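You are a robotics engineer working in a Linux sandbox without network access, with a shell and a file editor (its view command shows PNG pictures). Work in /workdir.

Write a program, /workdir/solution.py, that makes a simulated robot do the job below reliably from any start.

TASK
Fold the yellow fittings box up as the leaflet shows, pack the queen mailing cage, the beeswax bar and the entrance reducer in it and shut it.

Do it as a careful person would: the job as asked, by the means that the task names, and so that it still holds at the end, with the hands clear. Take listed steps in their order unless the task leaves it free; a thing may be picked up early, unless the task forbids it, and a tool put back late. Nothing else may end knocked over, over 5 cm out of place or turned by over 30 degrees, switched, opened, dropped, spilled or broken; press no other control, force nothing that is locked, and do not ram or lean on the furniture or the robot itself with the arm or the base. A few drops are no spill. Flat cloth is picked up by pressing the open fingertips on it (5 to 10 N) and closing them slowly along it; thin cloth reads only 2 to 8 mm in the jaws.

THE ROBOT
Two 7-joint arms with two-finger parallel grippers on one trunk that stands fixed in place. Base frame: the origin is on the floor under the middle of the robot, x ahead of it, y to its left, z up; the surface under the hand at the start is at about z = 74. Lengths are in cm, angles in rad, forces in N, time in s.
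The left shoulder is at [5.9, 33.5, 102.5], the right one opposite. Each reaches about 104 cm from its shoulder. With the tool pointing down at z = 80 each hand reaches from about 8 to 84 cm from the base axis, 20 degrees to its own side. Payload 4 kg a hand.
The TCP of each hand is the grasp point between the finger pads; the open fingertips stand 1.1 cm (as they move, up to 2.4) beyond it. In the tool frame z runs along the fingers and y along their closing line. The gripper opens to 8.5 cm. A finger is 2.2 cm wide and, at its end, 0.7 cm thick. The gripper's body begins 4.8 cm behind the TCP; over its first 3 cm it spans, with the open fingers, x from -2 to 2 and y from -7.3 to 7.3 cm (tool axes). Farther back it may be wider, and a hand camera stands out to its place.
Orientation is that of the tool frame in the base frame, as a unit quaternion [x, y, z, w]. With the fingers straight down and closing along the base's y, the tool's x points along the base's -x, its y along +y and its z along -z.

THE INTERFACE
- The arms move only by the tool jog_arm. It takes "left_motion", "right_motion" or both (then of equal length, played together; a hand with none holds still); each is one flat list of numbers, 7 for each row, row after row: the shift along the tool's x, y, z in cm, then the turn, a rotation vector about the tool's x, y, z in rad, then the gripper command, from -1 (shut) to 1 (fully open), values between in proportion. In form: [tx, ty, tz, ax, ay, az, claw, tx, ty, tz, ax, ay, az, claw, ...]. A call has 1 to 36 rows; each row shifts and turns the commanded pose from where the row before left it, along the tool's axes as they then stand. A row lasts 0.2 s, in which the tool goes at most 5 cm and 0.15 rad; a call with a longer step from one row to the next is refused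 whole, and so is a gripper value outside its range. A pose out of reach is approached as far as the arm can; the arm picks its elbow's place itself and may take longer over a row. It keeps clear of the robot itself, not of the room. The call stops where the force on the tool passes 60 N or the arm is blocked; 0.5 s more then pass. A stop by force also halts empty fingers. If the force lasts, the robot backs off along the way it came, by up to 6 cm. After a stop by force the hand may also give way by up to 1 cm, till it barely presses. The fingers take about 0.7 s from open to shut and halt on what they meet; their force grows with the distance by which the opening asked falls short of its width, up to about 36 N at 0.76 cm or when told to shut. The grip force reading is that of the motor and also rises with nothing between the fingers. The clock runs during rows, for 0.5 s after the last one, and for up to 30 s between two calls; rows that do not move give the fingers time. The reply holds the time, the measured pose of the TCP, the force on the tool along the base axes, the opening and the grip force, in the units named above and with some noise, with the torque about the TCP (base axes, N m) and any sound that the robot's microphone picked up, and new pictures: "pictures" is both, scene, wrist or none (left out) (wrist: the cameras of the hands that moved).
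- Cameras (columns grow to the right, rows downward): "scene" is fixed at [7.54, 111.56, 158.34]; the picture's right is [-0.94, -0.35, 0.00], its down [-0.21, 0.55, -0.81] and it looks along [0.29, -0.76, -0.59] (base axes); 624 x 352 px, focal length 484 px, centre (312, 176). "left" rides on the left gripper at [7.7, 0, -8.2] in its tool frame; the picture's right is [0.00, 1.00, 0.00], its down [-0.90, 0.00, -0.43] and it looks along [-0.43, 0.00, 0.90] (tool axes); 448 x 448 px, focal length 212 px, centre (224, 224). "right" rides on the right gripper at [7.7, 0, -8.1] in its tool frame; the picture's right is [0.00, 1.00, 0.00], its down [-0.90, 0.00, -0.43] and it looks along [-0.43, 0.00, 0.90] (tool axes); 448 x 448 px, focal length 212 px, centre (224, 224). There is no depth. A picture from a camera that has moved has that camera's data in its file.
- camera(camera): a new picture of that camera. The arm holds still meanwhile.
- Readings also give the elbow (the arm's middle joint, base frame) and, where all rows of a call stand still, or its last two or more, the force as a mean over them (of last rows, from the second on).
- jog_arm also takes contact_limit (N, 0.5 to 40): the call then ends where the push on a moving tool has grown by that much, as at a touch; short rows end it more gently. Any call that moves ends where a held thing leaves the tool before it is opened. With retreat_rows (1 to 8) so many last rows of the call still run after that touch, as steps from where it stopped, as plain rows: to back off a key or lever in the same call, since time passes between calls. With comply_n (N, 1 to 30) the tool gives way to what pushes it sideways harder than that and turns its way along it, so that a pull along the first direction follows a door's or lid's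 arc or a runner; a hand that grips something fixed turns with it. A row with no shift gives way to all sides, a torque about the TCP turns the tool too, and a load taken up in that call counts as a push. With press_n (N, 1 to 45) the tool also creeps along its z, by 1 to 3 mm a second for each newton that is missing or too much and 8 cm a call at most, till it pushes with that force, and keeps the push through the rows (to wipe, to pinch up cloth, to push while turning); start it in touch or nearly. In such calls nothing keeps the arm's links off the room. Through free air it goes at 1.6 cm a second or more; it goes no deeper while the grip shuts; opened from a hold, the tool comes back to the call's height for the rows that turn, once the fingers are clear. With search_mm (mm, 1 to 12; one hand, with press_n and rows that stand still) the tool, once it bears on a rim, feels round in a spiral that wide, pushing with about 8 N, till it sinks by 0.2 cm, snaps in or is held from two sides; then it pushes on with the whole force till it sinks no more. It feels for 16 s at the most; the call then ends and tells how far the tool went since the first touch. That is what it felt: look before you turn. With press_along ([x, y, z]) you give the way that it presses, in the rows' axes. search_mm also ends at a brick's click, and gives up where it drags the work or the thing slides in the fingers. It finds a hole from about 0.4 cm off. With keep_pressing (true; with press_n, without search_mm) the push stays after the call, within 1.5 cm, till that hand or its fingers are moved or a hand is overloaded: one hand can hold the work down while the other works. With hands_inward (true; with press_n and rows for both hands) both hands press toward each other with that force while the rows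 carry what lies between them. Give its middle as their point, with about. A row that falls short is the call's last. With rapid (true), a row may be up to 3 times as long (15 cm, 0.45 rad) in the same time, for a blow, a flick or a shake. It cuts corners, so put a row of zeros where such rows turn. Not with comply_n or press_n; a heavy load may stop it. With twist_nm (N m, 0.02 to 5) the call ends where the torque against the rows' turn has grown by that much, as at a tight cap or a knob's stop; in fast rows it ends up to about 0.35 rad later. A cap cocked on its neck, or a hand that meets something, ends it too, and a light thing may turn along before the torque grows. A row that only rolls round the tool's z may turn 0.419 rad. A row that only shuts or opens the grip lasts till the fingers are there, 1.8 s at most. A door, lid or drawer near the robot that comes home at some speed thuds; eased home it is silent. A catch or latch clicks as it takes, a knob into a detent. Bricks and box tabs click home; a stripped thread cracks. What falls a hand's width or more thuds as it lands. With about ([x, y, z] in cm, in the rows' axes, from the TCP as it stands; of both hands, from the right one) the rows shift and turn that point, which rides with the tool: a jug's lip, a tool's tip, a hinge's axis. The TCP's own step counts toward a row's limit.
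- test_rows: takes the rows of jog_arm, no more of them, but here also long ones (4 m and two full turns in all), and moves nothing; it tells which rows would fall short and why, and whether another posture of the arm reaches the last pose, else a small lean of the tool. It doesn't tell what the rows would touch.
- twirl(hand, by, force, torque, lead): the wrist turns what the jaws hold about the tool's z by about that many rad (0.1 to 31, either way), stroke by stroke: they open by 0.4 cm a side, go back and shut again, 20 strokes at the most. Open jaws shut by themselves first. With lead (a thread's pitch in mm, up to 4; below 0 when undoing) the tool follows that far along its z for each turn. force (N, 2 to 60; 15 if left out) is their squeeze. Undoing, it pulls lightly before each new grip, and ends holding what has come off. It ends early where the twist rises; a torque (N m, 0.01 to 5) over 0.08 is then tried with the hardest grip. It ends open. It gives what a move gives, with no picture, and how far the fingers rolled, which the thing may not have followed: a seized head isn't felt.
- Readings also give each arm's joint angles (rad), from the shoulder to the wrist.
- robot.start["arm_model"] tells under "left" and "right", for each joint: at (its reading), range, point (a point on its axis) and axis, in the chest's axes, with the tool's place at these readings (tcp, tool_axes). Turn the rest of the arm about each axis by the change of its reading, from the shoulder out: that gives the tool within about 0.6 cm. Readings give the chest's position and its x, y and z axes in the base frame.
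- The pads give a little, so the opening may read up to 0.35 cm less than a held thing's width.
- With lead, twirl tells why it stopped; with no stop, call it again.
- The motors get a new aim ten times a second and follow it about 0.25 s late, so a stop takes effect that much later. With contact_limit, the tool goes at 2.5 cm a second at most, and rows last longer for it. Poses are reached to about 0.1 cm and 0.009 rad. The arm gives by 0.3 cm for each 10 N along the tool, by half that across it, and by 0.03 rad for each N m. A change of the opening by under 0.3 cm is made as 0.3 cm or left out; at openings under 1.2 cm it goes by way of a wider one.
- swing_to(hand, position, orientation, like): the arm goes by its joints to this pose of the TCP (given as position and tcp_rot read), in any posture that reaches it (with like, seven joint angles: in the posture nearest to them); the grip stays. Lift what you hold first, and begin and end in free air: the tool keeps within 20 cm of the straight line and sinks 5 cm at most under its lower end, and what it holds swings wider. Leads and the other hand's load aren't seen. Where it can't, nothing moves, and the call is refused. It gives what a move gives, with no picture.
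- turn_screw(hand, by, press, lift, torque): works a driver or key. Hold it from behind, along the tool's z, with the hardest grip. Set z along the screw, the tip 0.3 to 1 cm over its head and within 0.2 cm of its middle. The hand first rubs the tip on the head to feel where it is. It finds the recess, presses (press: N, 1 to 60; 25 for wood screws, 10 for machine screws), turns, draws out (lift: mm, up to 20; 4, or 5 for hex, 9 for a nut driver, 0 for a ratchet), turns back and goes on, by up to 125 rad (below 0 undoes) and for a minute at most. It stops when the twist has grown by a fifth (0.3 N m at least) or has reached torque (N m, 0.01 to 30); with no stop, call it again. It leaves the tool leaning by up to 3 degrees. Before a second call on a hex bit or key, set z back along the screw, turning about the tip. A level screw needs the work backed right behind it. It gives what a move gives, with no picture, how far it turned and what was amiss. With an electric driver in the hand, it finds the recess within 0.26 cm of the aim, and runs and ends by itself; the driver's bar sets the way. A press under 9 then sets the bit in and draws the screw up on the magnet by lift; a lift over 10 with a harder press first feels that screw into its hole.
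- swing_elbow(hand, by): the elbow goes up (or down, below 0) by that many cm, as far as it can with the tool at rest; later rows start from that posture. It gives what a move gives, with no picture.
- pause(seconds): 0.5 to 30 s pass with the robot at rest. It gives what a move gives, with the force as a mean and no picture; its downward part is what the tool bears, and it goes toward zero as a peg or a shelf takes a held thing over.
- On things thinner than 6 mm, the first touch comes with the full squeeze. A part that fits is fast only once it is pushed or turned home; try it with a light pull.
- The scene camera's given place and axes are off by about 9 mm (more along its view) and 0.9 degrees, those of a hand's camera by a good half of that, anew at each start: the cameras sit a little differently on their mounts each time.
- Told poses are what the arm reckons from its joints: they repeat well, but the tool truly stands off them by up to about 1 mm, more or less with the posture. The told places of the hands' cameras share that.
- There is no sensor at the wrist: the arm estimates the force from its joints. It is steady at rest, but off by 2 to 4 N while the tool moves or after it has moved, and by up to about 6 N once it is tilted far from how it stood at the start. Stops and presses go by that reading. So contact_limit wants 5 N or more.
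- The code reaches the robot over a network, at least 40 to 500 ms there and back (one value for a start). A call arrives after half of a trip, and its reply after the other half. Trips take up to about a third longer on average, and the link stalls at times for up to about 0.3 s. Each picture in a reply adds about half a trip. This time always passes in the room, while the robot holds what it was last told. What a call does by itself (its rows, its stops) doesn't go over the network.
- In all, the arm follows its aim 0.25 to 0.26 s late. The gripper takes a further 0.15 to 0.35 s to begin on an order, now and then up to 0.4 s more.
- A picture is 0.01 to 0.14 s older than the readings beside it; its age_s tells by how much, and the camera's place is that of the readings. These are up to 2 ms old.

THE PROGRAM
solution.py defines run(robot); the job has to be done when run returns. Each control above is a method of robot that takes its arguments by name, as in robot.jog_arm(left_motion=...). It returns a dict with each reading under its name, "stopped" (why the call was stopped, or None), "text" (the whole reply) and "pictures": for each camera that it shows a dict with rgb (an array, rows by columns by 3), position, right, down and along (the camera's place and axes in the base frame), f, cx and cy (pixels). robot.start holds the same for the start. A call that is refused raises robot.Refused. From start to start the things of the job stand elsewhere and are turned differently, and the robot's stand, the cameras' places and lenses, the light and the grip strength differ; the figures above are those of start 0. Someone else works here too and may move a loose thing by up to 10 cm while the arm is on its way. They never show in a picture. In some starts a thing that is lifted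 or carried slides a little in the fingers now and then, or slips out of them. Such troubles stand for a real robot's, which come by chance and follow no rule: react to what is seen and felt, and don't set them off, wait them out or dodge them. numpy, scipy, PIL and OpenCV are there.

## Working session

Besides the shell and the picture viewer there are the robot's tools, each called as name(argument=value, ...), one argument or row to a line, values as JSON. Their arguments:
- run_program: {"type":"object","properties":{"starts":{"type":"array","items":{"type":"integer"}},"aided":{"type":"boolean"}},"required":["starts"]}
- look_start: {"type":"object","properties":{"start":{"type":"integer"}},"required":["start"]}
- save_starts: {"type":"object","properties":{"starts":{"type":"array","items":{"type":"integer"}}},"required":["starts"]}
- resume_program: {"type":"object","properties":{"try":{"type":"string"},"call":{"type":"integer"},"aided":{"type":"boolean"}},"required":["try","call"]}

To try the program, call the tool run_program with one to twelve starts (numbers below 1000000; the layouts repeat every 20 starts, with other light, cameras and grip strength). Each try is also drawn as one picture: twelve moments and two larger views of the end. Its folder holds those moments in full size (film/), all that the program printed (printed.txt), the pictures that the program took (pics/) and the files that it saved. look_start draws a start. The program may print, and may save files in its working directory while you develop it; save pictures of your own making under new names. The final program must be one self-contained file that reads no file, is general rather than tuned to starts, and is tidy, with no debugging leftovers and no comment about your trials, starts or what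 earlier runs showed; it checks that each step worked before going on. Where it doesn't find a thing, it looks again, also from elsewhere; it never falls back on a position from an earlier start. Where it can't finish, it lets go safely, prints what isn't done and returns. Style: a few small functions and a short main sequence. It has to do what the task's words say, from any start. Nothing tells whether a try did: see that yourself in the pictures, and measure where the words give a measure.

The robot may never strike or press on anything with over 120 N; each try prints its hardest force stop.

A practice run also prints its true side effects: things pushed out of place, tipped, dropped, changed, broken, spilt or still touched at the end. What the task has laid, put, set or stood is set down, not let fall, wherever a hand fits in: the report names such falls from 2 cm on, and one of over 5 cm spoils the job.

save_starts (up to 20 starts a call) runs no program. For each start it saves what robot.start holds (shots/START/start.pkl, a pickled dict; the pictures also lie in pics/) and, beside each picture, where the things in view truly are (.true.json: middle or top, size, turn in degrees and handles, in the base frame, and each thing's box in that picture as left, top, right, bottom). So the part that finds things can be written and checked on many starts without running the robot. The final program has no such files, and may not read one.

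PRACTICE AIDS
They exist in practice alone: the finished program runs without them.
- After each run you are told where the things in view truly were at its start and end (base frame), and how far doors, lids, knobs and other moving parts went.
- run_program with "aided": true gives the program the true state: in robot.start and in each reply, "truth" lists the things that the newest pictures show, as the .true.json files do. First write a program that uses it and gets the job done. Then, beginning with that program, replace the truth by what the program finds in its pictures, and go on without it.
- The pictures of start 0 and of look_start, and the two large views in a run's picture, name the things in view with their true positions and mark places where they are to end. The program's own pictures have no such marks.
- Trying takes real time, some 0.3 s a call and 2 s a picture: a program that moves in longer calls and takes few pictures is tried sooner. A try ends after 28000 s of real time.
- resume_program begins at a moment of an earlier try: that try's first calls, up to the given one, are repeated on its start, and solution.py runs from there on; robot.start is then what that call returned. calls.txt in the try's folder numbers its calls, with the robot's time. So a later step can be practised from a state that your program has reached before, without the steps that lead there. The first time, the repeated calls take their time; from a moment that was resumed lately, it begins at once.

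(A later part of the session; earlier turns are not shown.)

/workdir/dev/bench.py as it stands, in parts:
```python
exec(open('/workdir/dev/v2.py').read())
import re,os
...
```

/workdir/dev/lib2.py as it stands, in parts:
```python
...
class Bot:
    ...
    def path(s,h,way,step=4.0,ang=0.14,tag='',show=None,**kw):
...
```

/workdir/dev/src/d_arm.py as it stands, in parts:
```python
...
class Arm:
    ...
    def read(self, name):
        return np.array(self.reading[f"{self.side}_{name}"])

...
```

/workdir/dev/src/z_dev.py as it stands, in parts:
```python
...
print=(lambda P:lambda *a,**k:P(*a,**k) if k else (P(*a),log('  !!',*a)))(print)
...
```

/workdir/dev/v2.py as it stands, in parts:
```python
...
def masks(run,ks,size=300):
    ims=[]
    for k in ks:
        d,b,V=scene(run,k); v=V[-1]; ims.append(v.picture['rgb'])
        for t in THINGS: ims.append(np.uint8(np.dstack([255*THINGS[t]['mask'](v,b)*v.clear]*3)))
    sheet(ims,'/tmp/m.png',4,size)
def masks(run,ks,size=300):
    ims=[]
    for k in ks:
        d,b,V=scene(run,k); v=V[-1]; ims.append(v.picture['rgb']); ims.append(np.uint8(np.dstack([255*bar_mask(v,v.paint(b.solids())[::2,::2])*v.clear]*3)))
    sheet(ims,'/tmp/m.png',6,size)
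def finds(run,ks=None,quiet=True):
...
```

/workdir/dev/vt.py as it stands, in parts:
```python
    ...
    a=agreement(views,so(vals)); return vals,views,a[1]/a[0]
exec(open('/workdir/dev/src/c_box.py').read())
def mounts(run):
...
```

```bash
cd /workdir; sed -n 20,75p runs/070*/moves.txt | cut -c1-90; sed -n 150,190p runs/070*/moves.txt | cut -c1-90; cat dev/sheet2.py; python3 dev/sheet2.py runs/070_start212 660 850 right
```

```text
28 travel r tip [-4.71 -9.63 10.96] F [1. 2. 1.] w 7.52  [25.19, -14.61, 135.11] [0.787, 0
29 take_off_wall r tip [-4.75 -9.61  1.96] F [-0.  1.  1.] w 7.52  [27.6, -10.9, 130.99] [
30 grip r tip [-4.74 -9.61  1.03] F [-0.  1.  1.] w 0.76  [27.6, -10.9, 131.11] [0.815, 0.
31 grip r tip [-4.74 -9.61  1.98] F [-0.  1.  1.] w 7.52  [27.6, -10.9, 131.11] [0.815, 0.
32 rise r tip [-4.7  -9.63 11.06] F [ 1.  1. -0.] w 7.52  [25.28, -14.78, 135.09] [0.778, 
33 travel r tip [-4.78 -5.58 10.89] F [1. 1. 0.] w 5.61  [25.31, -11.91, 133.38] [0.85, 0.
34 take_off_wall r tip [-4.72 -5.58  4.36] F [-1.  1.  2.] w 5.61 touch [26.79, -9.61, 130
35 grip r tip [-4.72 -5.58  3.91] F [-1.  2.  0.] w 0.80  [26.79, -9.61, 130.61] [0.864, 0
36 grip r tip [-4.72 -5.57  4.36] F [-1.  2.  0.] w 5.61  [26.79, -9.61, 130.61] [0.864, 0
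37 rise r tip [-4.75 -5.63  8.99] F [ 2.  0. -1.] w 5.61  [25.69, -11.3, 132.69] [0.852, 0
38 travel r tip [-4.76 -3.21  9.02] F [2. 0. 1.] w 8.53  [26.0, -9.51, 131.08] [0.887, 0.8
40 travel r tip [-4.74 -1.03  8.99] F [ 1. -1. -1.] w 5.52  [25.49, -9.2, 131.2] [0.904, 0
41 travel r tip [-4.74 -1.01  8.02] F [ 1.  1. -0.] w 5.52  [25.7, -8.9, 130.8] [0.906, 0.
43 pick_up r tip [-4.68 -1.45  6.01] F [-1.  1.  1.] w 5.52  [26.31, -8.68, 130.18] [0.894
44 pick_up r tip [-4.56 -1.45  1.11] F [ 1. -1.  7.] w 5.56  [27.4, -7.0, 127.7] [0.897, 0
45 grip r tip [-4.68 -1.45  0.56] F [-0.  1.  4.] w 3.19  [27.31, -7.01, 127.78] [0.902, 0
46 rise r tip [-4.61 -1.49  6.66] F [ 1.  2. -0.] w 3.19  [25.99, -9.08, 130.82] [0.892, 0
47 travel r tip [ -4.82 -16.26   7.16] F [-1.  2. -1.] w 3.19  [25.5, -18.9, 137.0] [0.651
50 travel r tip [-4.76 -2.33  6.94] F [ 2.  1. -2.] w 3.19  [26.1, -9.92, 131.31] [0.873, 
51 grip r tip [-4.79 -2.36  7.05] F [ 2.  2. -2.] w 4.20  [26.19, -9.99, 131.4] [0.871, 0.
52 let_go l tip [ 2.03 20.92 21.99] F [-1.  0.  0.] w 8.53  [11.71, 39.7, 143.6] [-0.787, 
53 grip r tip [-4.79 -2.37  7.37] F [ 2.  2. -2.] w 5.71  [26.09, -10.0, 131.4] [0.871, 0.
54 let_go r tip [-4.73 -2.72 15.47] F [ 1.  1. -0.] w 5.71  [24.49, -12.7, 134.29] [0.853,
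55 travel l tip [ 2.   21.01 22.1 ] F [-0.  1.  0.] w 8.53  [11.6, 39.79, 143.59] [-0.803,
56 rise r tip [-4.79 -2.7  21.98] F [ 0.  1. -2.] w 5.71  [23.3, -14.0, 135.79] [0.855, 0.
57 travel r tip [  5.83 -14.23  21.94] F [0. 2. 0.] w 8.53  [31.39, -23.08, 134.5] [0.398,
59 travel r tip [  5.85 -14.27  21.95] F [0. 1. 1.] w 8.53  [24.6, -18.7, 137.4] [0.677, 0
62 travel r tip [-4.75 -9.62 11.09] F [ 1.  1. -1.] w 7.52  [17.31, -10.48, 136.21] [1.127
64 travel r tip [-4.81 -9.56 10.99] F [ 3.  2. -0.] w 7.52  [25.3, -14.79, 135.21] [0.778,
65 take_off_wall r tip [-4.78 -9.61  2.04] F [-0.  1.  0.] w 7.52  [27.6, -11.01, 131.11] 
66 grip r tip [-4.76 -9.62  1.08] F [-0.  1.  0.] w 0.71  [27.6, -11.01, 131.11] [0.812, 0
67 grip r tip [-4.76 -9.62  2.04] F [-0.  1.  0.] w 7.56  [27.6, -11.01, 131.11] [0.812, 0
68 rise r tip [-4.74 -9.57 11.04] F [-2.  1.  0.] w 7.56  [25.3, -14.8, 135.12] [0.777, 0.
69 travel r tip [-4.76 -5.63 10.92] F [ 0.  1. -1.] w 5.65  [25.39, -11.99, 133.39] [0.846
70 take_off_wall r tip [-4.73 -5.6   4.38] F [ 0. -0.  1.] w 5.65 touch [26.81, -9.7, 130.
71 grip r tip [-4.73 -5.56  3.96] F [-0.  2. -1.] w 0.80  [26.81, -9.7, 130.7] [0.86, 0.84
72 grip r tip [-4.73 -5.56  4.41] F [-0.  2. -0.] w 5.61  [26.81, -9.7, 130.7] [0.86, 0.84
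73 rise r tip [-4.78 -5.55  8.96] F [-0.  4. -1.] w 5.61  [25.79, -11.4, 132.7] [0.85, 0.7
74 travel r tip [-4.71 -3.29  8.94] F [ 0.  2. -0.] w 8.48  [26.21, -9.52, 130.99] [0.88, 
76 rise r tip [-4.69 -3.28 17.08] F [ 0.  1. -0.] w 8.48  [24.61, -11.8, 133.72] [0.873, 0
77 travel r tip [  7.52 -28.08  16.86] F [-0.  1.  0.] w 8.48  [30.39, -33.29, 136.71] [0.
79 travel r tip [  7.6  -28.02  16.91] F [-1.  2. -1.] w 8.48  [23.8, -25.5, 139.9] [0.428
81 travel r tip [ 17.59 -28.99  16.95] F [ 1.  1. -1.] w 8.48  [24.61, -24.89, 139.31] [0.
83 travel r tip [ 2.95 -6.16 16.96] F [0. 0. 1.] w 8.48  [25.09, -12.09, 133.6] [0.848, 0.
85 travel r tip [-4.97 -1.88  9.04] F [ 2.  2. -0.] w 5.48  [17.52, -4.99, 131.7] [1.201, 
86 travel r tip [-4.96 -1.86  8.05] F [ 1.  2. -1.] w 5.48  [17.7, -4.7, 131.28] [1.197, 0
88 pick_up r tip [-5.06 -1.53  6.05] F [1. 2. 0.] w 5.48  [18.0, -3.8, 130.41] [1.197, 0.8
89 pick_up r tip [-5.04 -1.54  4.34] F [2. 1. 2.] w 5.48 touch [18.49, -3.29, 129.6] [1.19
90 let_go l tip [ 1.96 20.94 22.08] F [-2. -1.  1.] w 8.53  [11.69, 39.69, 143.58] [-0.791
91 grip r tip [-5.06 -1.52  4.72] F [1. 1. 0.] w 6.99  [18.19, -3.29, 129.7] [1.197, 0.864
92 let_go r tip [-5.06 -1.59 12.79] F [ 1.  1. -1.] w 6.99  [17.1, -6.19, 133.0] [1.197, 0
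93 travel l tip [ 2.02 21.01 21.98] F [-2. -1. -0.] w 8.53  [11.72, 39.9, 143.61] [-0.803,
94 rise r tip [-5.04 -1.55 22.  ] F [ 1. -1.  1.] w 6.99  [16.11, -8.3, 135.0] [1.204, 0.6
95 travel r tip [  5.96 -14.2   21.95] F [ 1.  3. -0.] w 8.48  [24.19, -18.09, 137.41] [0.
98 travel r tip [-4.84 -9.66 11.05] F [1. 1. 1.] w 7.48  [16.49, -10.12, 136.1] [1.162, 0.
100 travel r tip [-4.74 -9.56 10.98] F [ 0.  2. -0.] w 7.48  [25.2, -14.91, 135.2] [0.777,
196 grip r tip [-4.69 -9.63  1.09] F [-0.  1. -1.] w 0.80  [26.8, -10.79, 131.5] [0.84, 0.
197 grip r tip [-4.69 -9.63  2.04] F [-0.  1. -1.] w 7.52  [26.8, -10.79, 131.5] [0.84, 0.
198 rise r tip [-4.7  -9.66 10.96] F [0. 2. 1.] w 7.52  [24.61, -14.8, 135.48] [0.796, 0.6
199 travel r tip [-4.68 -5.64 10.96] F [ 2.  0. -2.] w 5.61  [25.09, -12.3, 133.79] [0.848
200 take_off_wall r tip [-4.76 -5.62  3.01] F [1. 0. 1.] w 5.61  [26.6, -9.2, 130.4] [0.87
201 grip r tip [-4.72 -5.58  2.55] F [-0.  0.  0.] w 0.71  [26.68, -9.2, 130.29] [0.873, 0
202 grip r tip [-4.73 -5.58  3.  ] F [-0.  0. -0.] w 5.61  [26.68, -9.2, 130.29] [0.873, 0
203 rise r tip [-4.71 -5.62  9.03] F [ 0.  1. -1.] w 5.61  [25.41, -11.6, 132.99] [0.855, 
204 travel r tip [-4.69 -3.2   9.05] F [-0.  1.  1.] w 8.53  [25.78, -9.7, 131.41] [0.887,
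206 travel r tip [-5.26 -1.62  9.07] F [-0.  1.  0.] w 5.52  [25.29, -10.79, 132.5] [0.876
207 travel r tip [-5.28 -1.57  7.99] F [0. 2. 1.] w 5.52  [25.5, -10.29, 132.11] [0.881, 0
209 pick_up r tip [-5.11 -1.61  6.07] F [-1. -0.  0.] w 5.52  [26.4, -10.01, 131.21] [0.86
210 pick_up r tip [-5.03 -1.61  4.42] F [1. 2. 2.] w 5.52 touch [26.81, -9.31, 130.4] [0.8
211 let_go l tip [-0.12 21.38 22.03] F [-1.  0.  0.] w 8.53  [11.41, 39.29, 143.69] [-0.78
212 grip r tip [-5.03 -1.61  4.79] F [1. 2. 1.] w 6.99  [26.71, -9.31, 130.4] [0.871, 0.85
213 let_go r tip [-5.05 -2.39 12.79] F [ 1.  2. -0.] w 6.99  [25.0, -12.68, 134.09] [0.838
214 travel l tip [ 2.05 20.97 21.93] F [-1.  1.  2.] w 8.53  [13.09, 40.38, 143.31] [-0.74
215 rise r tip [-5.06 -2.37 21.85] F [1. 0. 1.] w 6.99  [23.22, -15.01, 136.4] [0.833, 0.6
216 travel r tip [  5.92 -14.29  22.07] F [2. 2. 1.] w 8.53  [31.41, -25.59, 135.2] [0.316
218 travel r tip [  5.87 -14.35  22.04] F [ 1.  2. -2.] w 8.53  [21.0, -19.38, 139.42] [0.
221 travel r tip [-4.75 -9.72 10.96] F [-4.  2. -0.] w 7.52  [13.9, -9.69, 136.62] [1.267,
223 travel r tip [-4.74 -9.75 10.95] F [-2.  1.  0.] w 7.52  [24.29, -14.8, 135.69] [0.806
224 take_off_wall r tip [-4.83 -9.68  1.93] F [ 1. -1.  2.] w 7.52  [26.3, -10.5, 131.6] [
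225 grip r tip [-4.79 -9.65  1.05] F [-0. -1.  0.] w 0.80  [26.31, -10.49, 131.69] [0.855,
226 grip r tip [-4.79 -9.65  1.98] F [-0. -1.  0.] w 7.48  [26.31, -10.49, 131.69] [0.855,
227 rise r tip [-4.74 -9.66 10.99] F [1. 1. 1.] w 7.48  [24.2, -14.82, 135.8] [0.81, 0.665
228 travel r tip [-4.71 -5.57 10.97] F [0. 1. 0.] w 5.61  [24.91, -12.09, 133.72] [0.855, 
229 take_off_wall r tip [-4.69 -5.61  4.35] F [0. 2. 2.] w 5.61 touch [26.29, -9.59, 130.9
230 grip r tip [-4.91 -5.43  4.32] F [-2.  1.  7.] w 0.76  [26.11, -9.7, 131.19] [0.878, 0
231 grip r tip [-4.89 -5.44  4.8 ] F [1. 1. 1.] w 5.56  [26.11, -9.7, 131.19] [0.876, 0.82
232 rise r tip [-4.67 -5.61  8.55] F [ 1.  2. -0.] w 5.56  [25.31, -11.1, 132.8] [0.869, 0
233 travel r tip [-4.77 -3.25  8.94] F [-0.  1.  1.] w 8.53  [25.5, -9.72, 131.59] [0.895,
235 travel r tip [-4.63 -1.68  9.08] F [1. 3. 0.] w 5.52  [25.11, -11.1, 132.92] [0.874, 0
236 travel r tip [-4.69 -1.66  7.99] F [-0.  1.  1.] w 5.52  [25.31, -10.71, 132.5] [0.878
238 let_go l tip [ 1.98 21.27 21.94] F [-0. -1.  1.] w 8.53  [13.09, 40.38, 143.31] [-0.73
239 grip r tip [-4.64 -1.68  8.36] F [-0.  1.  1.] w 7.03  [25.22, -10.69, 132.59] [0.88, 
240 let_go r tip [-4.61 -2.58 16.4 ] F [-2.  1.  0.] w 7.03  [23.41, -14.12, 135.81] [0.85
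241 let_go l tip [ 1.98 21.27 21.94] F [-0. -1.  1.] w 8.53  [13.09, 40.38, 143.31] [-0.73
242 let_go r tip [-4.65 -2.58 16.36] F [-2.  1.  0.] w 7.03  [23.41, -14.12, 135.81] [0.85
import sys,glob,os
from PIL import Image, ImageDraw
r,a,b=sys.argv[1],int(sys.argv[2]),int(sys.argv[3])
cam=sys.argv[4] if len(sys.argv)>4 else 'right'
P=[p for p in sorted(glob.glob(f'/workdir/runs/{r}/pics/*_{cam}.png')) if a<=int(os.path.basename(p).split('_')[0])<=b]
S=300; cols=5
W=Image.new('RGB',(cols*S,((len(P)+cols-1)//cols)*S))
for i,p in enumerate(P):
    im=Image.open(p).convert('RGB').resize((S,S)); ImageDraw.Draw(im).text((4,4),os.path.basename(p),fill=(255,0,0)); W.paste(im,(i%cols*S,i//cols*S))
W.save('/tmp/m.png'); print(len(P))Traceback (most recent call last):
    fh = fp.fileno()
         ^^^^^^^^^
AttributeError: '_idat' object has no attribute 'fileno'

During handling of the above exception, another exception occurred:

Traceback (most recent call last):
  File "/workdir/dev/sheet2.py", line 10, in <module>
    W.save('/tmp/m.png'); print(len(P))
    ~~~~~~^^^^^^^^^^^^^^
ValueError: cannot write empty image
```

View /tmp/m.png

```bash
cd /workdir; python3 dev/sheet2.py 070_start212 560 850 right
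```

```text
32
```

View /tmp/m.png

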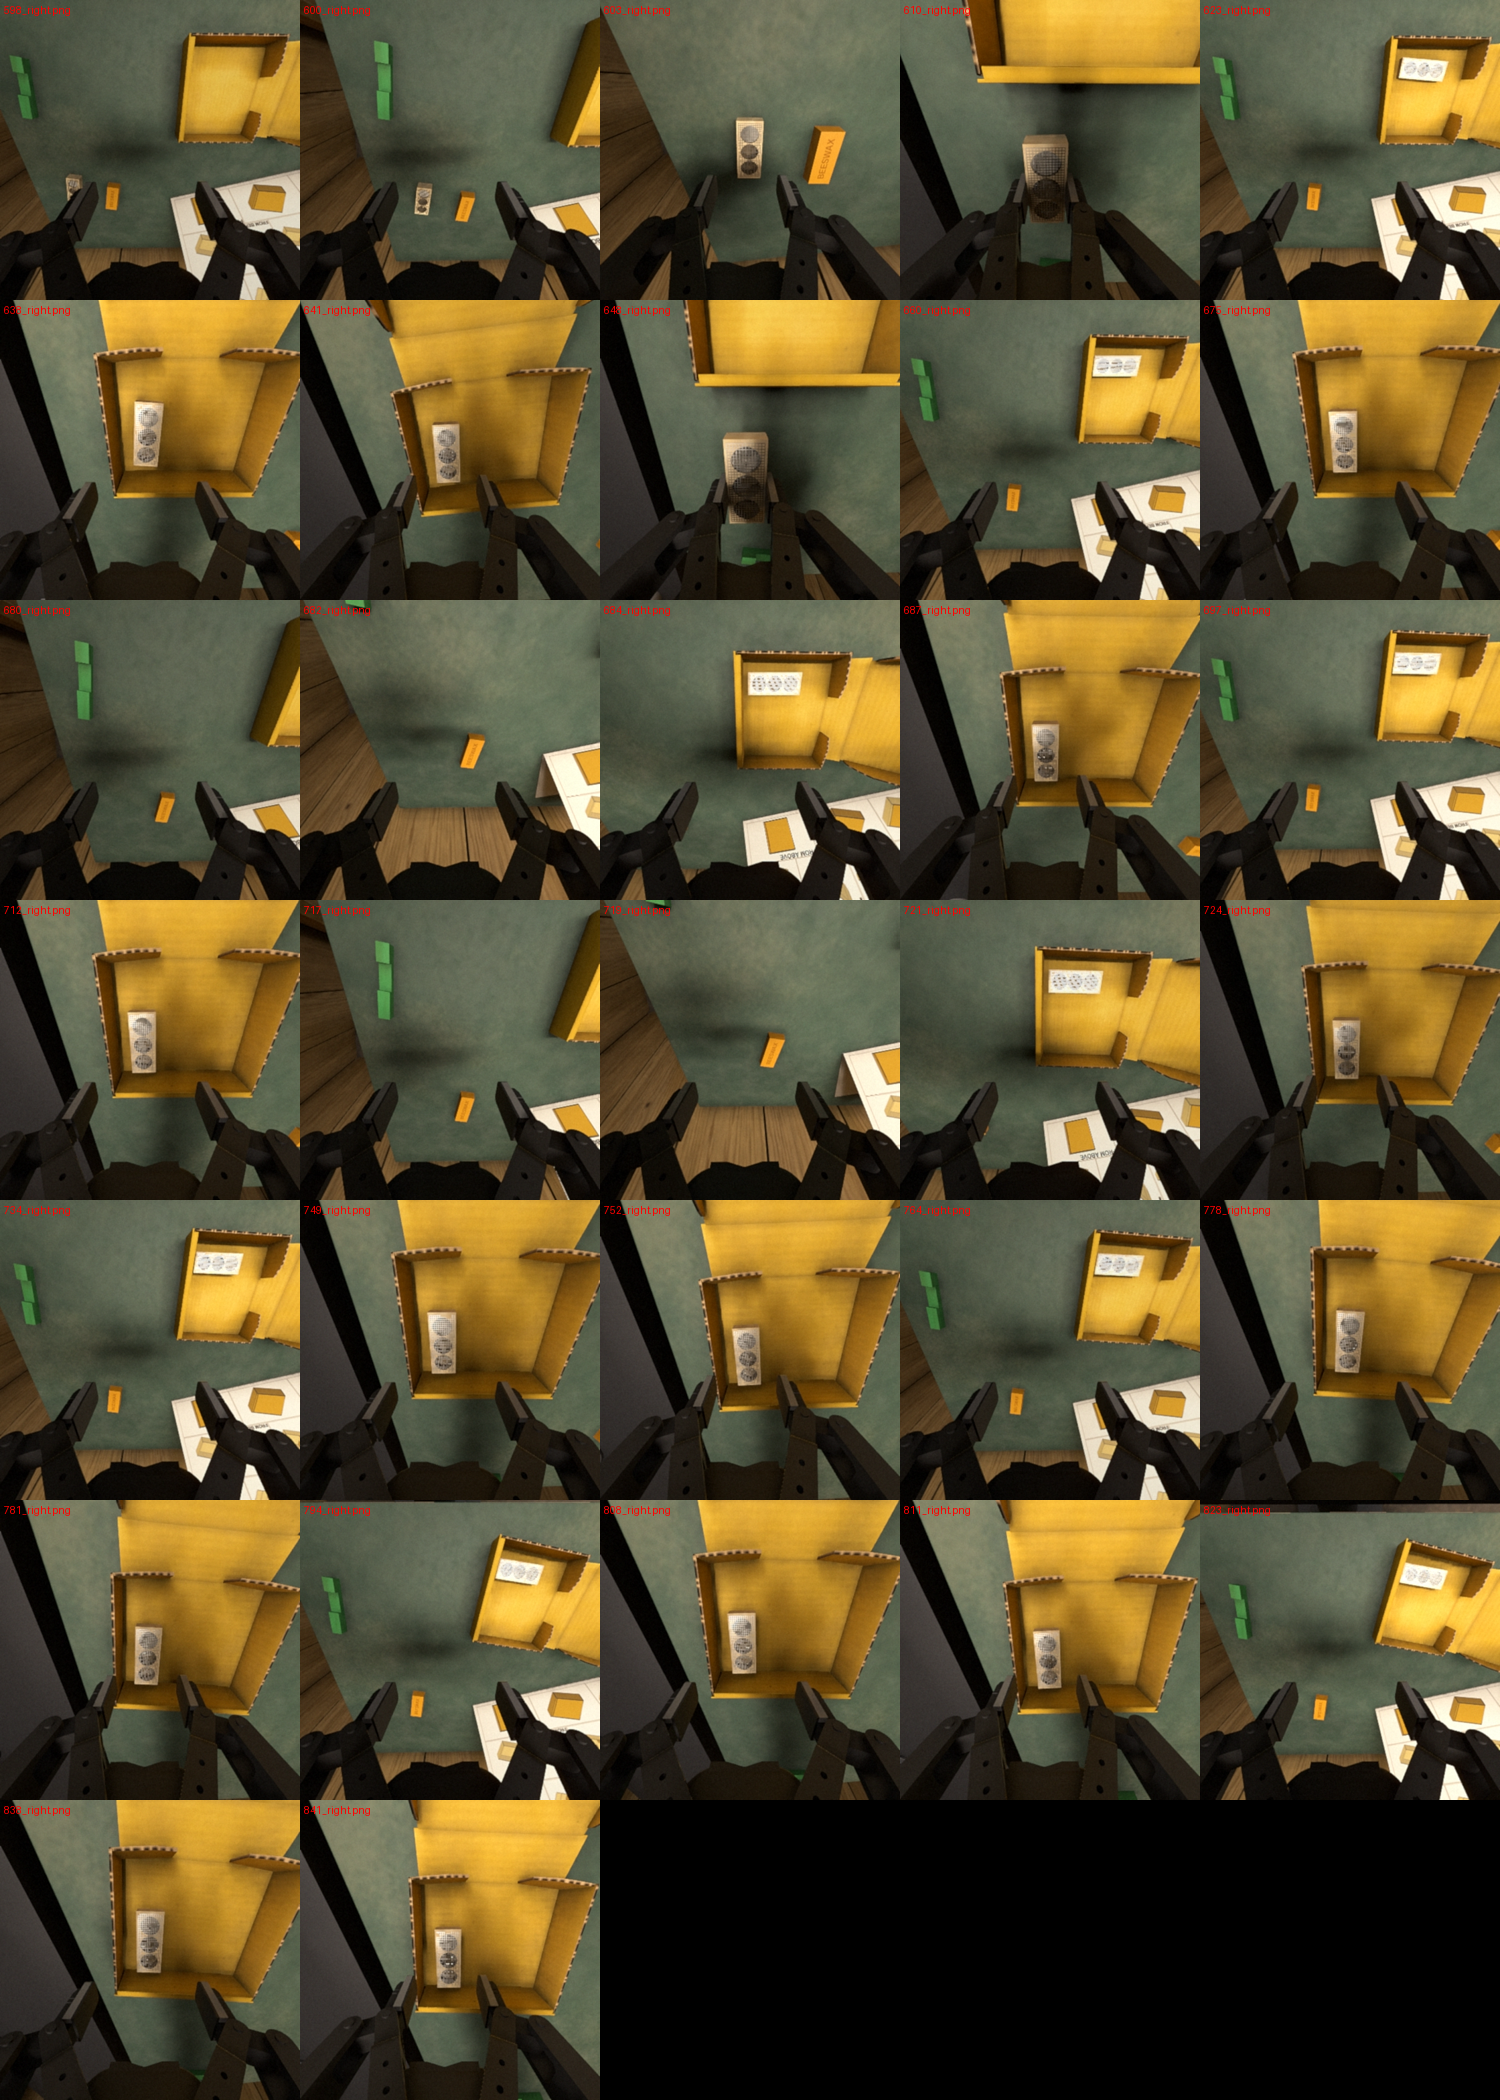

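```bash
cd /workdir; ls runs/067_start418; cat runs/067_start418/printed.txt; tail -150 runs/067_start418/calls.txt | cut -c1-150 | awk 'NR%1==0' | head -150 | cut -c1-120 | head -70
```

```text
calls.txt
film
film.png
pics
printed.txt
solution.py
pack: stopped in row 5 (right hand): the held thing left the tool; the commanded pose is now the measured one
pack: the thing came down on something else
pack: the thing is no longer where it was
pack: the thing is no longer where it was
pack: the thing is not to be seen
pack: the thing is no longer where it was
pack: the thing is no longer where it was
pack: the thing is not to be seen
Not done: pack the queen mailing cage; pack the beeswax bar; pack the entrance reducer; shut the lid
548 1071.9 s jog_arm
549 1073.8 s jog_arm
550 1076.5 s jog_arm
551 1077.3 s jog_arm
552 1079.8 s jog_arm
553 1082.7 s jog_arm
554 1082.7 s camera
555 1082.8 s camera
556 1086.0 s jog_arm
557 1086.0 s camera
558 1087.7 s jog_arm
559 1087.8 s camera
560 1091.0 s jog_arm
561 1091.1 s camera
562 1094.2 s jog_arm
563 1094.9 s jog_arm
564 1095.0 s camera
565 1096.9 s jog_arm
566 1097.0 s camera
567 1099.8 s jog_arm
568 1099.9 s camera
569 1103.0 s jog_arm
570 1103.0 s camera
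571 1107.5 s jog_arm
572 1108.4 s jog_arm
573 1108.5 s camera
574 1110.2 s jog_arm
575 1112.8 s jog_arm
576 1115.2 s jog_arm
577 1115.9 s jog_arm
578 1118.0 s jog_arm
579 1121.7 s jog_arm
580 1121.8 s camera
581 1121.8 s camera
582 1125.3 s jog_arm
583 1125.3 s camera
584 1127.0 s jog_arm
585 1127.0 s camera
586 1130.2 s jog_arm
587 1130.2 s camera
588 1133.8 s jog_arm
589 1133.9 s camera
590 1136.5 s jog_arm
591 1136.5 s camera
592 1140.1 s jog_arm
593 1140.2 s camera
594 1143.2 s jog_arm
595 1143.3 s camera
596 1146.9 s jog_arm
597 1147.9 s jog_arm
598 1147.9 s camera
599 1149.6 s jog_arm
600 1151.6 s jog_arm
601 1154.9 s jog_arm
602 1155.6 s jog_arm
603 1157.0 s jog_arm
604 1159.9 s jog_arm
605 1159.9 s camera
606 1160.0 s camera
607 1164.3 s jog_arm
608 1164.3 s camera
609 1166.8 s jog_arm
610 1166.8 s camera
611 1169.4 s jog_arm
612 1169.5 s camera
613 1173.1 s jog_arm
614 1173.1 s camera
615 1175.7 s jog_arm
616 1175.7 s camera
617 1179.4 s jog_arm
```

```bash
cd /workdir; ls dev/*.py | tr '\n' ' '; grep -l "find_things" dev/*.py; ls runs/070*/ | tr '\n' ' '; cat dev/$(cd dev; grep -l "DEBUG" *.py | tail -1)
```

```text
dev/bench.py dev/bench2.py dev/bench3.py dev/ds.py dev/ed.py dev/final_v1.py dev/final_v2.py dev/final_v3.py dev/fk.py dev/hands.py dev/hook_drop.py dev/hook_drop_in.py dev/lib0.py dev/lib1.py dev/lib2.py dev/lim.py dev/mont.py dev/rect.py dev/sheet.py dev/sheet2.py dev/steps.py dev/v2.py dev/vt.py dev/final_v1.py
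dev/final_v2.py
dev/final_v3.py
dev/v2.py
calls.txt d001.pkl d002.pkl d003.pkl d004.pkl d005.pkl d006.pkl d007.pkl d008.pkl d009.pkl d010.pkl d011.pkl d012.pkl d013.pkl d014.pkl d015.pkl d016.pkl d017.pkl d018.pkl d019.pkl d020.pkl d021.pkl d022.pkl d023.pkl d024.pkl d025.pkl d026.pkl d027.pkl d028.pkl d029.pkl d030.pkl d031.pkl film film.png log.txt moves.txt pics printed.txt solution.py state_0.pk import sys,time; sys.path.insert(0,'/workdir/dev')
from ds import *
DEBUG=[]
for f in ('a_head','b_model','c_box'): exec(open('/workdir/dev/src/%s.py'%f).read())
np.set_printoptions(precision=2, suppress=True, linewidth=200)
def scene(run,k):
    d=load(run,k); b=Box(); b.place,b.angles,b.flat=d['place'],dict(d['angles']),d['flat']
    return d,b,[View(p,o,m) for p,o,m in zip(d['pics'],d['opening'],d['mounts'])]
def overlay(v,solids,z=2):
    im=cv2.resize(v.picture['rgb'],None,fx=z,fy=z,interpolation=cv2.INTER_CUBIC)
    for faces,n,_ in solids:
        front=int(n@(v.camera()[0]-faces[0].mean(0))>0)
        cv2.polylines(im,[np.int32(16*(z*(v.project(faces[front])+.5)-.5))],True,(0,0,255),1,cv2.LINE_AA,4)
    im[cv2.resize(v.clear,None,fx=z,fy=z)<.5]//=2
    return im
def masks(run,ks,size=300):
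    ims=[]
    for k in ks:
        d,b,V=scene(run,k); v=V[-1]; ims.append(v.picture['rgb'])
        for t in THINGS: ims.append(np.uint8(np.dstack([255*THINGS[t]['mask'](v,b)*v.clear]*3)))
    sheet(ims,'/tmp/m.png',4,size)
def masks(run,ks,size=300):
    ims=[]
    for k in ks:
        d,b,V=scene(run,k); v=V[-1]; ims.append(v.picture['rgb']); ims.append(np.uint8(np.dstack([255*bar_mask(v,v.paint(b.solids())[::2,::2])*v.clear]*3)))
    sheet(ims,'/tmp/m.png',6,size)
def finds(run,ks=None,quiet=True):
    for k in ks or range(1,count(run)+1):
        d,b,V=scene(run,k)
        if d['kind']!='find': continue
        v=V[0]; K={n[0]:t for n,t in d['known'].items() if n[:3] in ('que','bee','ent')}; line=''; bad=False; got=set()
        for kind in (BAR,REDUCER):
            DEBUG.clear(); ts=find_things(v,kind,b); order=''
            for sc,sh,p,sp in DEBUG:
                e,n=min((np.hypot(*(p[:2]-K[n]['centre'][:2])),n) for n in K); ok=[t for t in ts if t.place is p]
                line+=' %s%s(%.1f %.2f+%.2f s%.2f%s)'%(n if e<1.5 else '?%.0f,%.0f'%tuple(p[:2]),'' if ok else '-',e,sc,sh,sp,' w%.2f'%ok[0].warmth if ok else '')
                bad|=bool(ok) and e>1.0 or not ok and e>1.5 and sc+sh>1.8 and sp>.65
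                if ok: got.add(n)
            w={min((np.hypot(*(t.place[:2]-K[n]['centre'][:2])),n) for n in K)[1]:t.warmth for t in ts}
            if 'q' in w and 'b' in w and w['q']>w['b']: bad=True; line+=' SWAP'
        for n in K:
            c=np.array(K[n]['centre']); px=v.project(c)
            if n not in got and (px>35).all() and (px<413).all() and np.abs(c-v.picture['position'])[:2].max()<25 and cv2.erode(v.clear,np.ones((51,51)))[int(px[1]),int(px[0])]: bad=True; line+=' MISS '+n
        if bad or not quiet: print(run[4:],k,line)
src=open('/workdir/dev/src/z_dev.py').read(); exec(src[src.index('TRUE='):src.index('class Spy')])
def truth_of(d):
    p,a,_=true_state(d['truth']); return p,{**d['angles'],**a}
def errs(run,ks=None):
    """place error of each view alone, with true angles"""
    for k in ks or range(3,count(run)+1):
        d,b,V=scene(run,k)
        if d['kind']!='look' or d['flat']!='floor': continue
        P,A=truth_of(d)
        if P is None: continue
        out=''
        for v in V:
            x=fit([v],lambda t:box_solids(t,A),P,np.array([1,1,2.])); e,f=agreement([v],box_solids(x,A)); R=np.array(v.picture['right'])
            out+='  %s q%.2f yaw %4.0f z %2.0f'%(' '.join('%5.2f'%t for t in x-P),f/e,np.degrees(np.arctan2(-R[0],R[1])),v.picture['position'][2]-74)
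        print('%2d %-12s'%(k,d['stage'][-12:]),out)
```

```bash
cd /workdir; cat dev/ds.py | head -20; python3 -c "
exec(open('dev/v2.py').read())
finds('070_start212',[5,9,13,15,19,21,24,27,30,31],False); masks('070_start212',[5,9,15,21,30,31],260)"
```

```text
import pickle,glob,cv2,numpy as np,sys
def load(run,k):
    d=pickle.load(open(sorted(glob.glob('/workdir/runs/%s*/d%03d.pkl'%(run,k)),key=len)[0],'rb'))
    for p in d['pics']: p['rgb']=cv2.imdecode(p['rgb'],1)
    return d
def count(run): return len(glob.glob(sorted(glob.glob('/workdir/runs/%s*'%run),key=len)[0]+'/d[0-9]*.pkl'))
def sheet(ims,name,cols=4,size=336):
    ims=[cv2.resize(i,(size,size*i.shape[0]//i.shape[1]),interpolation=cv2.INTER_AREA) for i in ims]; ims=[np.pad(i,((0,size-i.shape[0]),(0,0),(0,0))) for i in ims]
    ims+=[ims[0]*0]*(-len(ims)%cols)
    cv2.imwrite(name,np.vstack([np.hstack(ims[i:i+cols]) for i in range(0,len(ims),cols)])[:,:,::-1])
if __name__=='__main__':
    ims=[]
    for k in sys.argv[2:]:
        d=load(sys.argv[1],int(k))
        for p in d['pics']:
            i=p['rgb'].copy(); cv2.putText(i,'%s %s'%(k,d['stage']),(5,440),0,.6,(255,255,255),2); ims.append(i)
    sheet(ims,'/tmp/m.png',6,260)
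start212 5  q(0.2 1.66+0.80 s0.99 w0.17) ?32,12-(6.8 1.80+0.44 s0.60) ?29,23-(5.1 1.48+0.50 s0.58)
start212 9  ?30,21-(3.3 1.53+0.21 s0.76) ?34,12-(6.4 1.48+0.39 s0.25) ?29,15-(4.2 1.52+0.48 s0.84) MISS q
start212 13  q(0.8 1.40+0.69 s0.83 w0.27) ?32,12-(6.1 1.61+0.44 s0.53) ?29,23-(5.6 1.56+0.45 s0.78)
start212 15  ?29,21-(3.1 1.54+0.20 s0.70) ?31,12-(5.7 1.49+0.48 s0.42) ?40,12-(10.8 1.32+0.29 s0.23) MISS q
start212 19  q(0.7 1.47+0.66 s0.80 w0.29) ?31,12-(5.9 1.52+0.48 s0.46) ?45,23-(15.2 1.40+0.51 s0.26)
start212 21  ?30,12-(5.8 1.49+0.45 s0.53) q(0.6 1.70+0.67 s0.84 w0.19) ?28,24-(6.0 1.55+0.49 s0.70)
start212 24  q(0.6 1.49+0.72 s0.86 w0.20) ?29,12-(5.8 1.69+0.45 s0.65) ?28,23-(6.0 1.63+0.49 s0.63)
start212 27  ?29,13-(5.7 1.51+0.45 s0.51) q(0.8 1.73+0.68 s0.81 w0.18) ?37,11-(10.3 1.48+0.39 s0.14)
start212 30  q(0.5 1.62+0.72 s0.82 w0.20) ?28,13-(5.9 1.74+0.45 s0.64) ?27,21-(3.8 1.86+0.31 s0.61)
start212 31  ?29,15-(3.3 1.42+0.45 s0.81) ?28,24-(5.9 1.47+0.46 s0.62) ?45,20-(15.4 1.27+0.42 s0.87) MISS q
```

View /tmp/m.png

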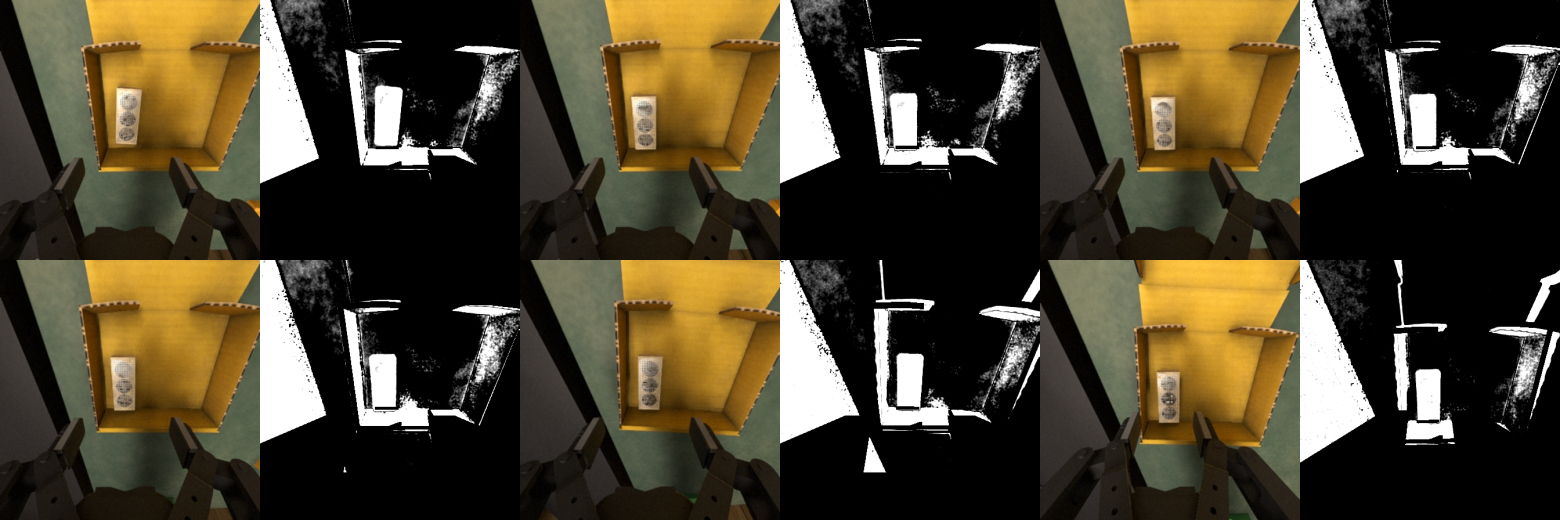

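```bash
cd /workdir; ls -d runs/06[0-9]_* runs/07* | tr '\n' ' '; cat > /tmp/t.py <<'EOF'
import sys,os,io,contextlib
from multiprocessing import Pool
os.environ['OMP_NUM_THREADS']='1'
exec(open('/workdir/dev/v2.py').read())
cv2.setNumThreads(1)
S=open('/workdir/dev/src/c_box.py').read()
def one(a):
    run,rep=a
    s=S
    for x,y in rep:
        assert x in s; s=s.replace(x,y)
    exec(s,globals()); b=io.StringIO()
    with contextlib.redirect_stdout(b): finds(run)
    return b.getvalue()
runs=[os.path.basename(p) for q in sys.argv[1].split(',') for p in sorted(glob.glob('/workdir/runs/'+q+'*')) if glob.glob(p+'/d001.pkl')]
for rep in eval(sys.argv[2]):
    with Pool(os.cpu_count()) as P: out=''.join(P.map(one,[(r,rep) for r in runs]))
    L=out.splitlines(); print(rep,len(L)); print('\n'.join(l[:170] for l in L[:int(sys.argv[3])]))
EOF
nproc; time python3 /tmp/t.py 069,070,068 "[[],[('painted > 100','painted > 200')]]" 30
```

```text
runs/060_start24 runs/060_start32 runs/061_start19 runs/062_start205 runs/062_start207 runs/062_start208 runs/062_start210 runs/062_start212 runs/062_start216 runs/062_start223 runs/062_start237 runs/062_start254 runs/062_start269 runs/063_start300 runs/063_start301 runs/063_start302 runs/063_start303 runs/063_start304 runs/063_start305 runs/063_start306 runs/063_start307 runs/063_start308 runs/063_start309 runs/064_start212 runs/065_start301 runs/065_start309 runs/066_start301 runs/067_start410 runs/067_start411 runs/067_start412 runs/067_start413 runs/067_start414 runs/067_start415 runs/067_start416 runs/067_start417 runs/067_start418 runs/067_start419 runs/068_start212 runs/069_start212 runs/070_start212 2
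[] 46
start212 7  q-(0.1 1.94+0.89 s0.68) ?31,12-(9.1 1.84+0.60 s0.38) ?29,19-(16.1 1.64+0.43 s0.55) MISS q
start212 13  q-(0.1 2.00+0.89 s0.76) ?31,12-(8.7 1.82+0.57 s0.28) ?29,19-(15.7 1.60+0.44 s0.55) MISS q
start212 18  ?42,12-(12.5 1.80+0.51 s0.20) q(0.3 1.79+0.73 s0.94 w0.09) ?27,15-(7.7 1.65+0.51 s0.74)
start212 22  ?41,12-(12.3 1.88+0.52 s0.27) q(0.3 1.67+0.72 s0.93 w0.08) ?27,23-(6.1 1.62+0.58 s0.83)
start212 28  b-(0.2 1.90+0.86 s0.76) q(0.3 1.89+0.89 s1.00 w0.05) ?28,23-(5.0 1.88+0.60 s0.75) MISS b
start212 6  q(0.3 1.68+0.78 s1.00 w0.19) ?29,23-(5.2 1.63+0.57 s0.59) ?32,12-(7.0 1.49+0.42 s0.65)
start212 9  ?30,21-(3.3 1.53+0.21 s0.76) ?34,12-(6.4 1.48+0.39 s0.25) ?29,15-(4.2 1.52+0.48 s0.84) MISS q
start212 12  ?45,17-(13.4 1.86+0.62 s0.74) q(0.5 1.86+0.80 s1.00 w-0.04) ?45,24-(14.5 1.50+0.53 s0.70)
start212 13  q(0.8 1.40+0.69 s0.83 w0.27) ?32,12-(6.1 1.61+0.44 s0.53) ?29,23-(5.6 1.56+0.45 s0.78)
start212 15  ?29,21-(3.1 1.54+0.20 s0.70) ?31,12-(5.7 1.49+0.48 s0.42) ?40,12-(10.8 1.32+0.29 s0.23) MISS q
start212 18  q(0.2 1.86+0.73 s1.00 w-0.04) ?44,17-(13.4 1.85+0.55 s0.64) ?44,23-(14.5 1.58+0.54 s0.68)
start212 21  ?30,12-(5.8 1.49+0.45 s0.53) q(0.6 1.70+0.67 s0.84 w0.19) ?28,24-(6.0 1.55+0.49 s0.70)
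start212 24  q(0.6 1.49+0.72 s0.86 w0.20) ?29,12-(5.8 1.69+0.45 s0.65) ?28,23-(6.0 1.63+0.49 s0.63)
start212 25  q(0.7 1.50+0.70 s0.85 w0.21) ?28,23-(5.8 1.86+0.48 s0.60) ?30,12-(6.0 1.51+0.41 s0.67)
start212 28  q(0.8 1.59+0.69 s0.83 w0.20) ?29,12-(5.7 1.58+0.49 s0.68) ?28,24-(5.8 1.51+0.46 s0.76)
start212 31  ?29,15-(3.3 1.42+0.45 s0.81) ?28,24-(5.9 1.47+0.46 s0.62) ?45,20-(15.4 1.27+0.42 s0.87) MISS q
start212 6  ?32,4-(5.9 2.00+0.38 s0.79) ?35,12-(3.5 1.77+0.46 s0.11) ?29,16-(6.6 1.75+0.50 s0.55) MISS q
start212 7  ?42,13-(10.3 1.85+0.46 s0.57) b(0.4 1.79+0.92 s0.99 w1.69) ?33,12-(2.1 1.57+0.41 s0.73) e(0.4 2.00+0.85 s0.79 w-0.03)
start212 9  ?45,17-(15.2 1.86+0.59 s0.68) ?45,24-(18.9 1.57+0.52 s0.62) ?34,10-(1.9 1.52+0.51 s0.60) MISS q
start212 12  ?35,10(3.4 1.99+0.76 s0.89 w0.33) ?27,18-(8.7 1.37+0.42 s0.46) ?30,26-(16.0 1.16+0.37 s0.69) ?34,10-(2.3 1.00+0.00 s0.81)
start212 13  ?34,10-(2.3 1.66+0.55 s0.63) ?35,12-(3.1 1.44+0.40 s0.65) ?44,28-(21.5 1.36+0.27 s0.81) MISS q
start212 15  ?32,4-(6.3 1.97+0.43 s0.73) ?32,12-(2.1 1.76+0.60 s0.35) ?41,12-(9.3 1.60+0.35 s0.35) MISS q
start212 18  ?45,17-(15.2 1.86+0.59 s0.69) ?45,24-(18.9 1.52+0.52 s0.66) q-(1.3 1.48+0.31 s0.60) MISS q
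start212 21  ?35,10(3.3 2.00+0.77 s0.90 w0.33) ?27,18-(8.7 1.33+0.41 s0.47) ?30,26-(16.3 1.13+0.36 s0.69) ?34,10-(2.4 1.00+0.00 s0.84)
start212 22  ?35,10-(2.8 1.73+0.51 s0.73) ?44,28-(22.1 1.37+0.41 s0.89) ?33,12-(2.3 1.11+0.29 s0.64) MISS q
start212 24  ?34,4-(6.0 1.91+0.27 s0.62) ?32,12-(2.2 1.81+0.59 s0.25) ?29,19-(9.8 1.70+0.47 s0.52) MISS q
start212 27  ?45,17-(15.1 1.86+0.56 s0.73) ?45,24-(18.9 1.55+0.52 s0.69) ?34,10-(1.8 1.52+0.49 s0.64) MISS q
start212 30  ?35,10(3.2 2.00+0.77 s0.93 w0.35) ?27,18-(8.8 1.22+0.41 s0.47) ?29,27-(17.0 1.17+0.21 s0.58) ?34,10-(2.6 1.00+0.00 s0.83)
start212 35  ?32,8-(1.9 1.88+0.48 s0.72) ?32,16-(3.0 1.81+0.60 s0.29) ?29,28-(15.0 1.51+0.52 s0.89) MISS q MISS b
start212 36  b-(0.2 1.87+0.51 s0.61) ?30,-27-(10.3 1.31+0.29 s0.35) ?38,-26-(8.4 1.19+0.17 s0.19) e(0.4 2.00+0.84 s0.79 w-0.03) MISS b
[('painted > 100', 'painted > 200')] 33
start212 7  q-(0.1 1.94+0.89 s0.68) ?18,25-(27.1 1.28+0.30 s0.24) ?16,18-(23.1 1.22+0.07 s0.19) MISS q
start212 13  q-(0.1 2.00+0.89 s0.76) ?18,26-(26.9 1.24+0.32 s0.33) ?16,19-(22.7 1.22+0.07 s0.19) MISS q
start212 28  b-(1.3 2.00+0.72 s0.45) q(0.3 1.99+0.90 s1.00 w0.05) ?19,17-(14.0 1.31+0.30 s0.56) MISS b
start212 33  b-(1.4 1.98+0.62 s0.44) q(0.3 1.95+0.88 s1.00 w0.05) ?19,17-(14.0 1.31+0.34 s0.57) e(0.2 1.79+0.88 s1.00 w0.01) MISS b
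start212 6  ?32,4-(6.2 2.00+0.44 s0.72) ?18,26-(20.8 1.22+0.32 s0.36) ?19,17-(14.6 1.19+0.14 s0.17) MISS q
start212 9  ?34,10-(1.9 1.53+0.49 s0.52) MISS q
start212 12  ?35,10(3.4 1.99+0.77 s0.90 w0.33) ?19,-11-(18.9 1.06+0.46 s0.48) ?19,-9-(19.6 1.01+0.45 s0.48) ?34,10-(2.3 1.00+0.00 s0.81)
start212 13  ?34,10-(2.3 1.66+0.65 s0.62) ?36,12-(4.8 1.10+0.22 s0.68) MISS q
start212 15  ?32,4-(6.2 1.97+0.43 s0.73) ?19,27-(21.5 1.21+0.30 s0.13) ?18,20-(17.1 1.23+0.11 s0.24) MISS q
start212 18  ?34,10-(1.8 1.51+0.48 s0.61) MISS q
start212 21  ?35,10(3.3 2.00+0.77 s0.90 w0.33) ?19,-10-(19.1 1.06+0.47 s0.49) ?15,-11-(21.8 1.00+0.19 s0.34) ?34,10-(2.4 1.00+0.00 s0.84)
start212 22  ?34,10-(2.4 1.73+0.66 s0.65) ?36,12-(5.1 1.10+0.20 s0.71) MISS q
start212 24  ?32,4-(6.3 1.98+0.43 s0.73) ?19,26-(20.3 1.26+0.22 s0.11) ?18,19-(16.7 1.17+0.14 s0.22) MISS q
start212 27  ?34,10-(1.8 1.52+0.49 s0.64) MISS q
start212 30  ?35,10(3.2 2.00+0.78 s0.93 w0.35) ?19,-10-(19.2 1.06+0.47 s0.49) ?15,-11-(21.8 1.00+0.19 s0.34) ?34,10-(2.6 1.00+0.00 s0.83)
start212 35  ?32,8-(1.9 2.00+0.55 s0.70) ?19,28-(19.8 1.20+0.22 s0.12) ?18,20-(16.3 1.17+0.14 s0.24) MISS q MISS b
start212 36  b-(0.2 1.88+0.53 s0.61) ?30,-27-(10.3 1.31+0.29 s0.35) ?38,-26-(8.4 1.19+0.17 s0.19) e(0.4 2.00+0.84 s0.79 w-0.03) MISS b
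start212 38  b-(1.3 1.94+0.51 s0.87) q-(1.1 1.28+0.40 s0.67) ?44,17-(12.3 1.08+0.30 s0.32) MISS q MISS b
start212 41  ?35,10-(1.7 1.57+0.60 s0.97) ?35,10-(1.8 1.81+0.60 s0.98) ?35,10-(1.8 1.81+0.60 s0.98) MISS q
start212 42  ?34,12-(1.7 1.49+0.57 s0.79) ?63,17-(30.7 1.09+0.25 s0.43) ?62,25-(31.9 1.23+0.31 s0.61)
start212 45  ?33,8-(2.2 1.98+0.56 s0.70) ?18,30-(21.9 1.18+0.32 s0.23) ?19,21-(15.4 1.21+0.16 s0.34) MISS q MISS b
start212 48  b-(1.4 1.96+0.53 s0.88) b-(1.2 1.53+0.43 s0.70) MISS q MISS b
start212 51  ?35,10(1.8 1.58+0.61 s0.96 w1.97) ?35,10(1.8 1.85+0.60 s0.97 w1.97) ?35,10(1.8 1.85+0.60 s0.97 w1.97) MISS q
start212 52  ?34,12-(1.8 1.53+0.42 s0.75)
start212 54  ?32,9-(1.8 1.98+0.51 s0.69) ?18,29-(21.4 1.20+0.28 s0.24) ?18,20-(15.9 1.19+0.20 s0.18) MISS q MISS b
start212 55  b-(0.3 1.87+0.54 s0.62) ?30,-27-(10.6 1.31+0.30 s0.34) ?37,-26-(8.2 1.24+0.16 s0.19) e(0.2 2.00+0.93 s0.82 w-0.03) MISS b
start212 57  b-(1.3 1.91+0.52 s0.89) ?36,13-(3.5 1.40+0.27 s0.70) MISS q MISS b
start212 60  ?35,10(1.8 1.56+0.61 s0.96 w1.94) ?35,10(1.8 1.85+0.61 s0.96 w1.94) ?35,10(1.8 1.85+0.61 s0.96 w1.94) MISS q
start212 63  ?32,9-(1.8 1.93+0.52 s0.67) ?19,30-(21.0 1.20+0.24 s0.12) ?19,21-(15.3 1.13+0.13 s0.18) MISS q MISS b
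start212 64  b-(1.0 1.88+0.51 s0.81) ?29,-27-(10.7 1.30+0.31 s0.34) ?37,-26-(8.2 1.21+0.16 s0.18) e(0.4 2.00+0.85 s0.76 w-0.03) MISS b
real	1m43.297s
user	2m9.621s
sys	0m2.673s
```

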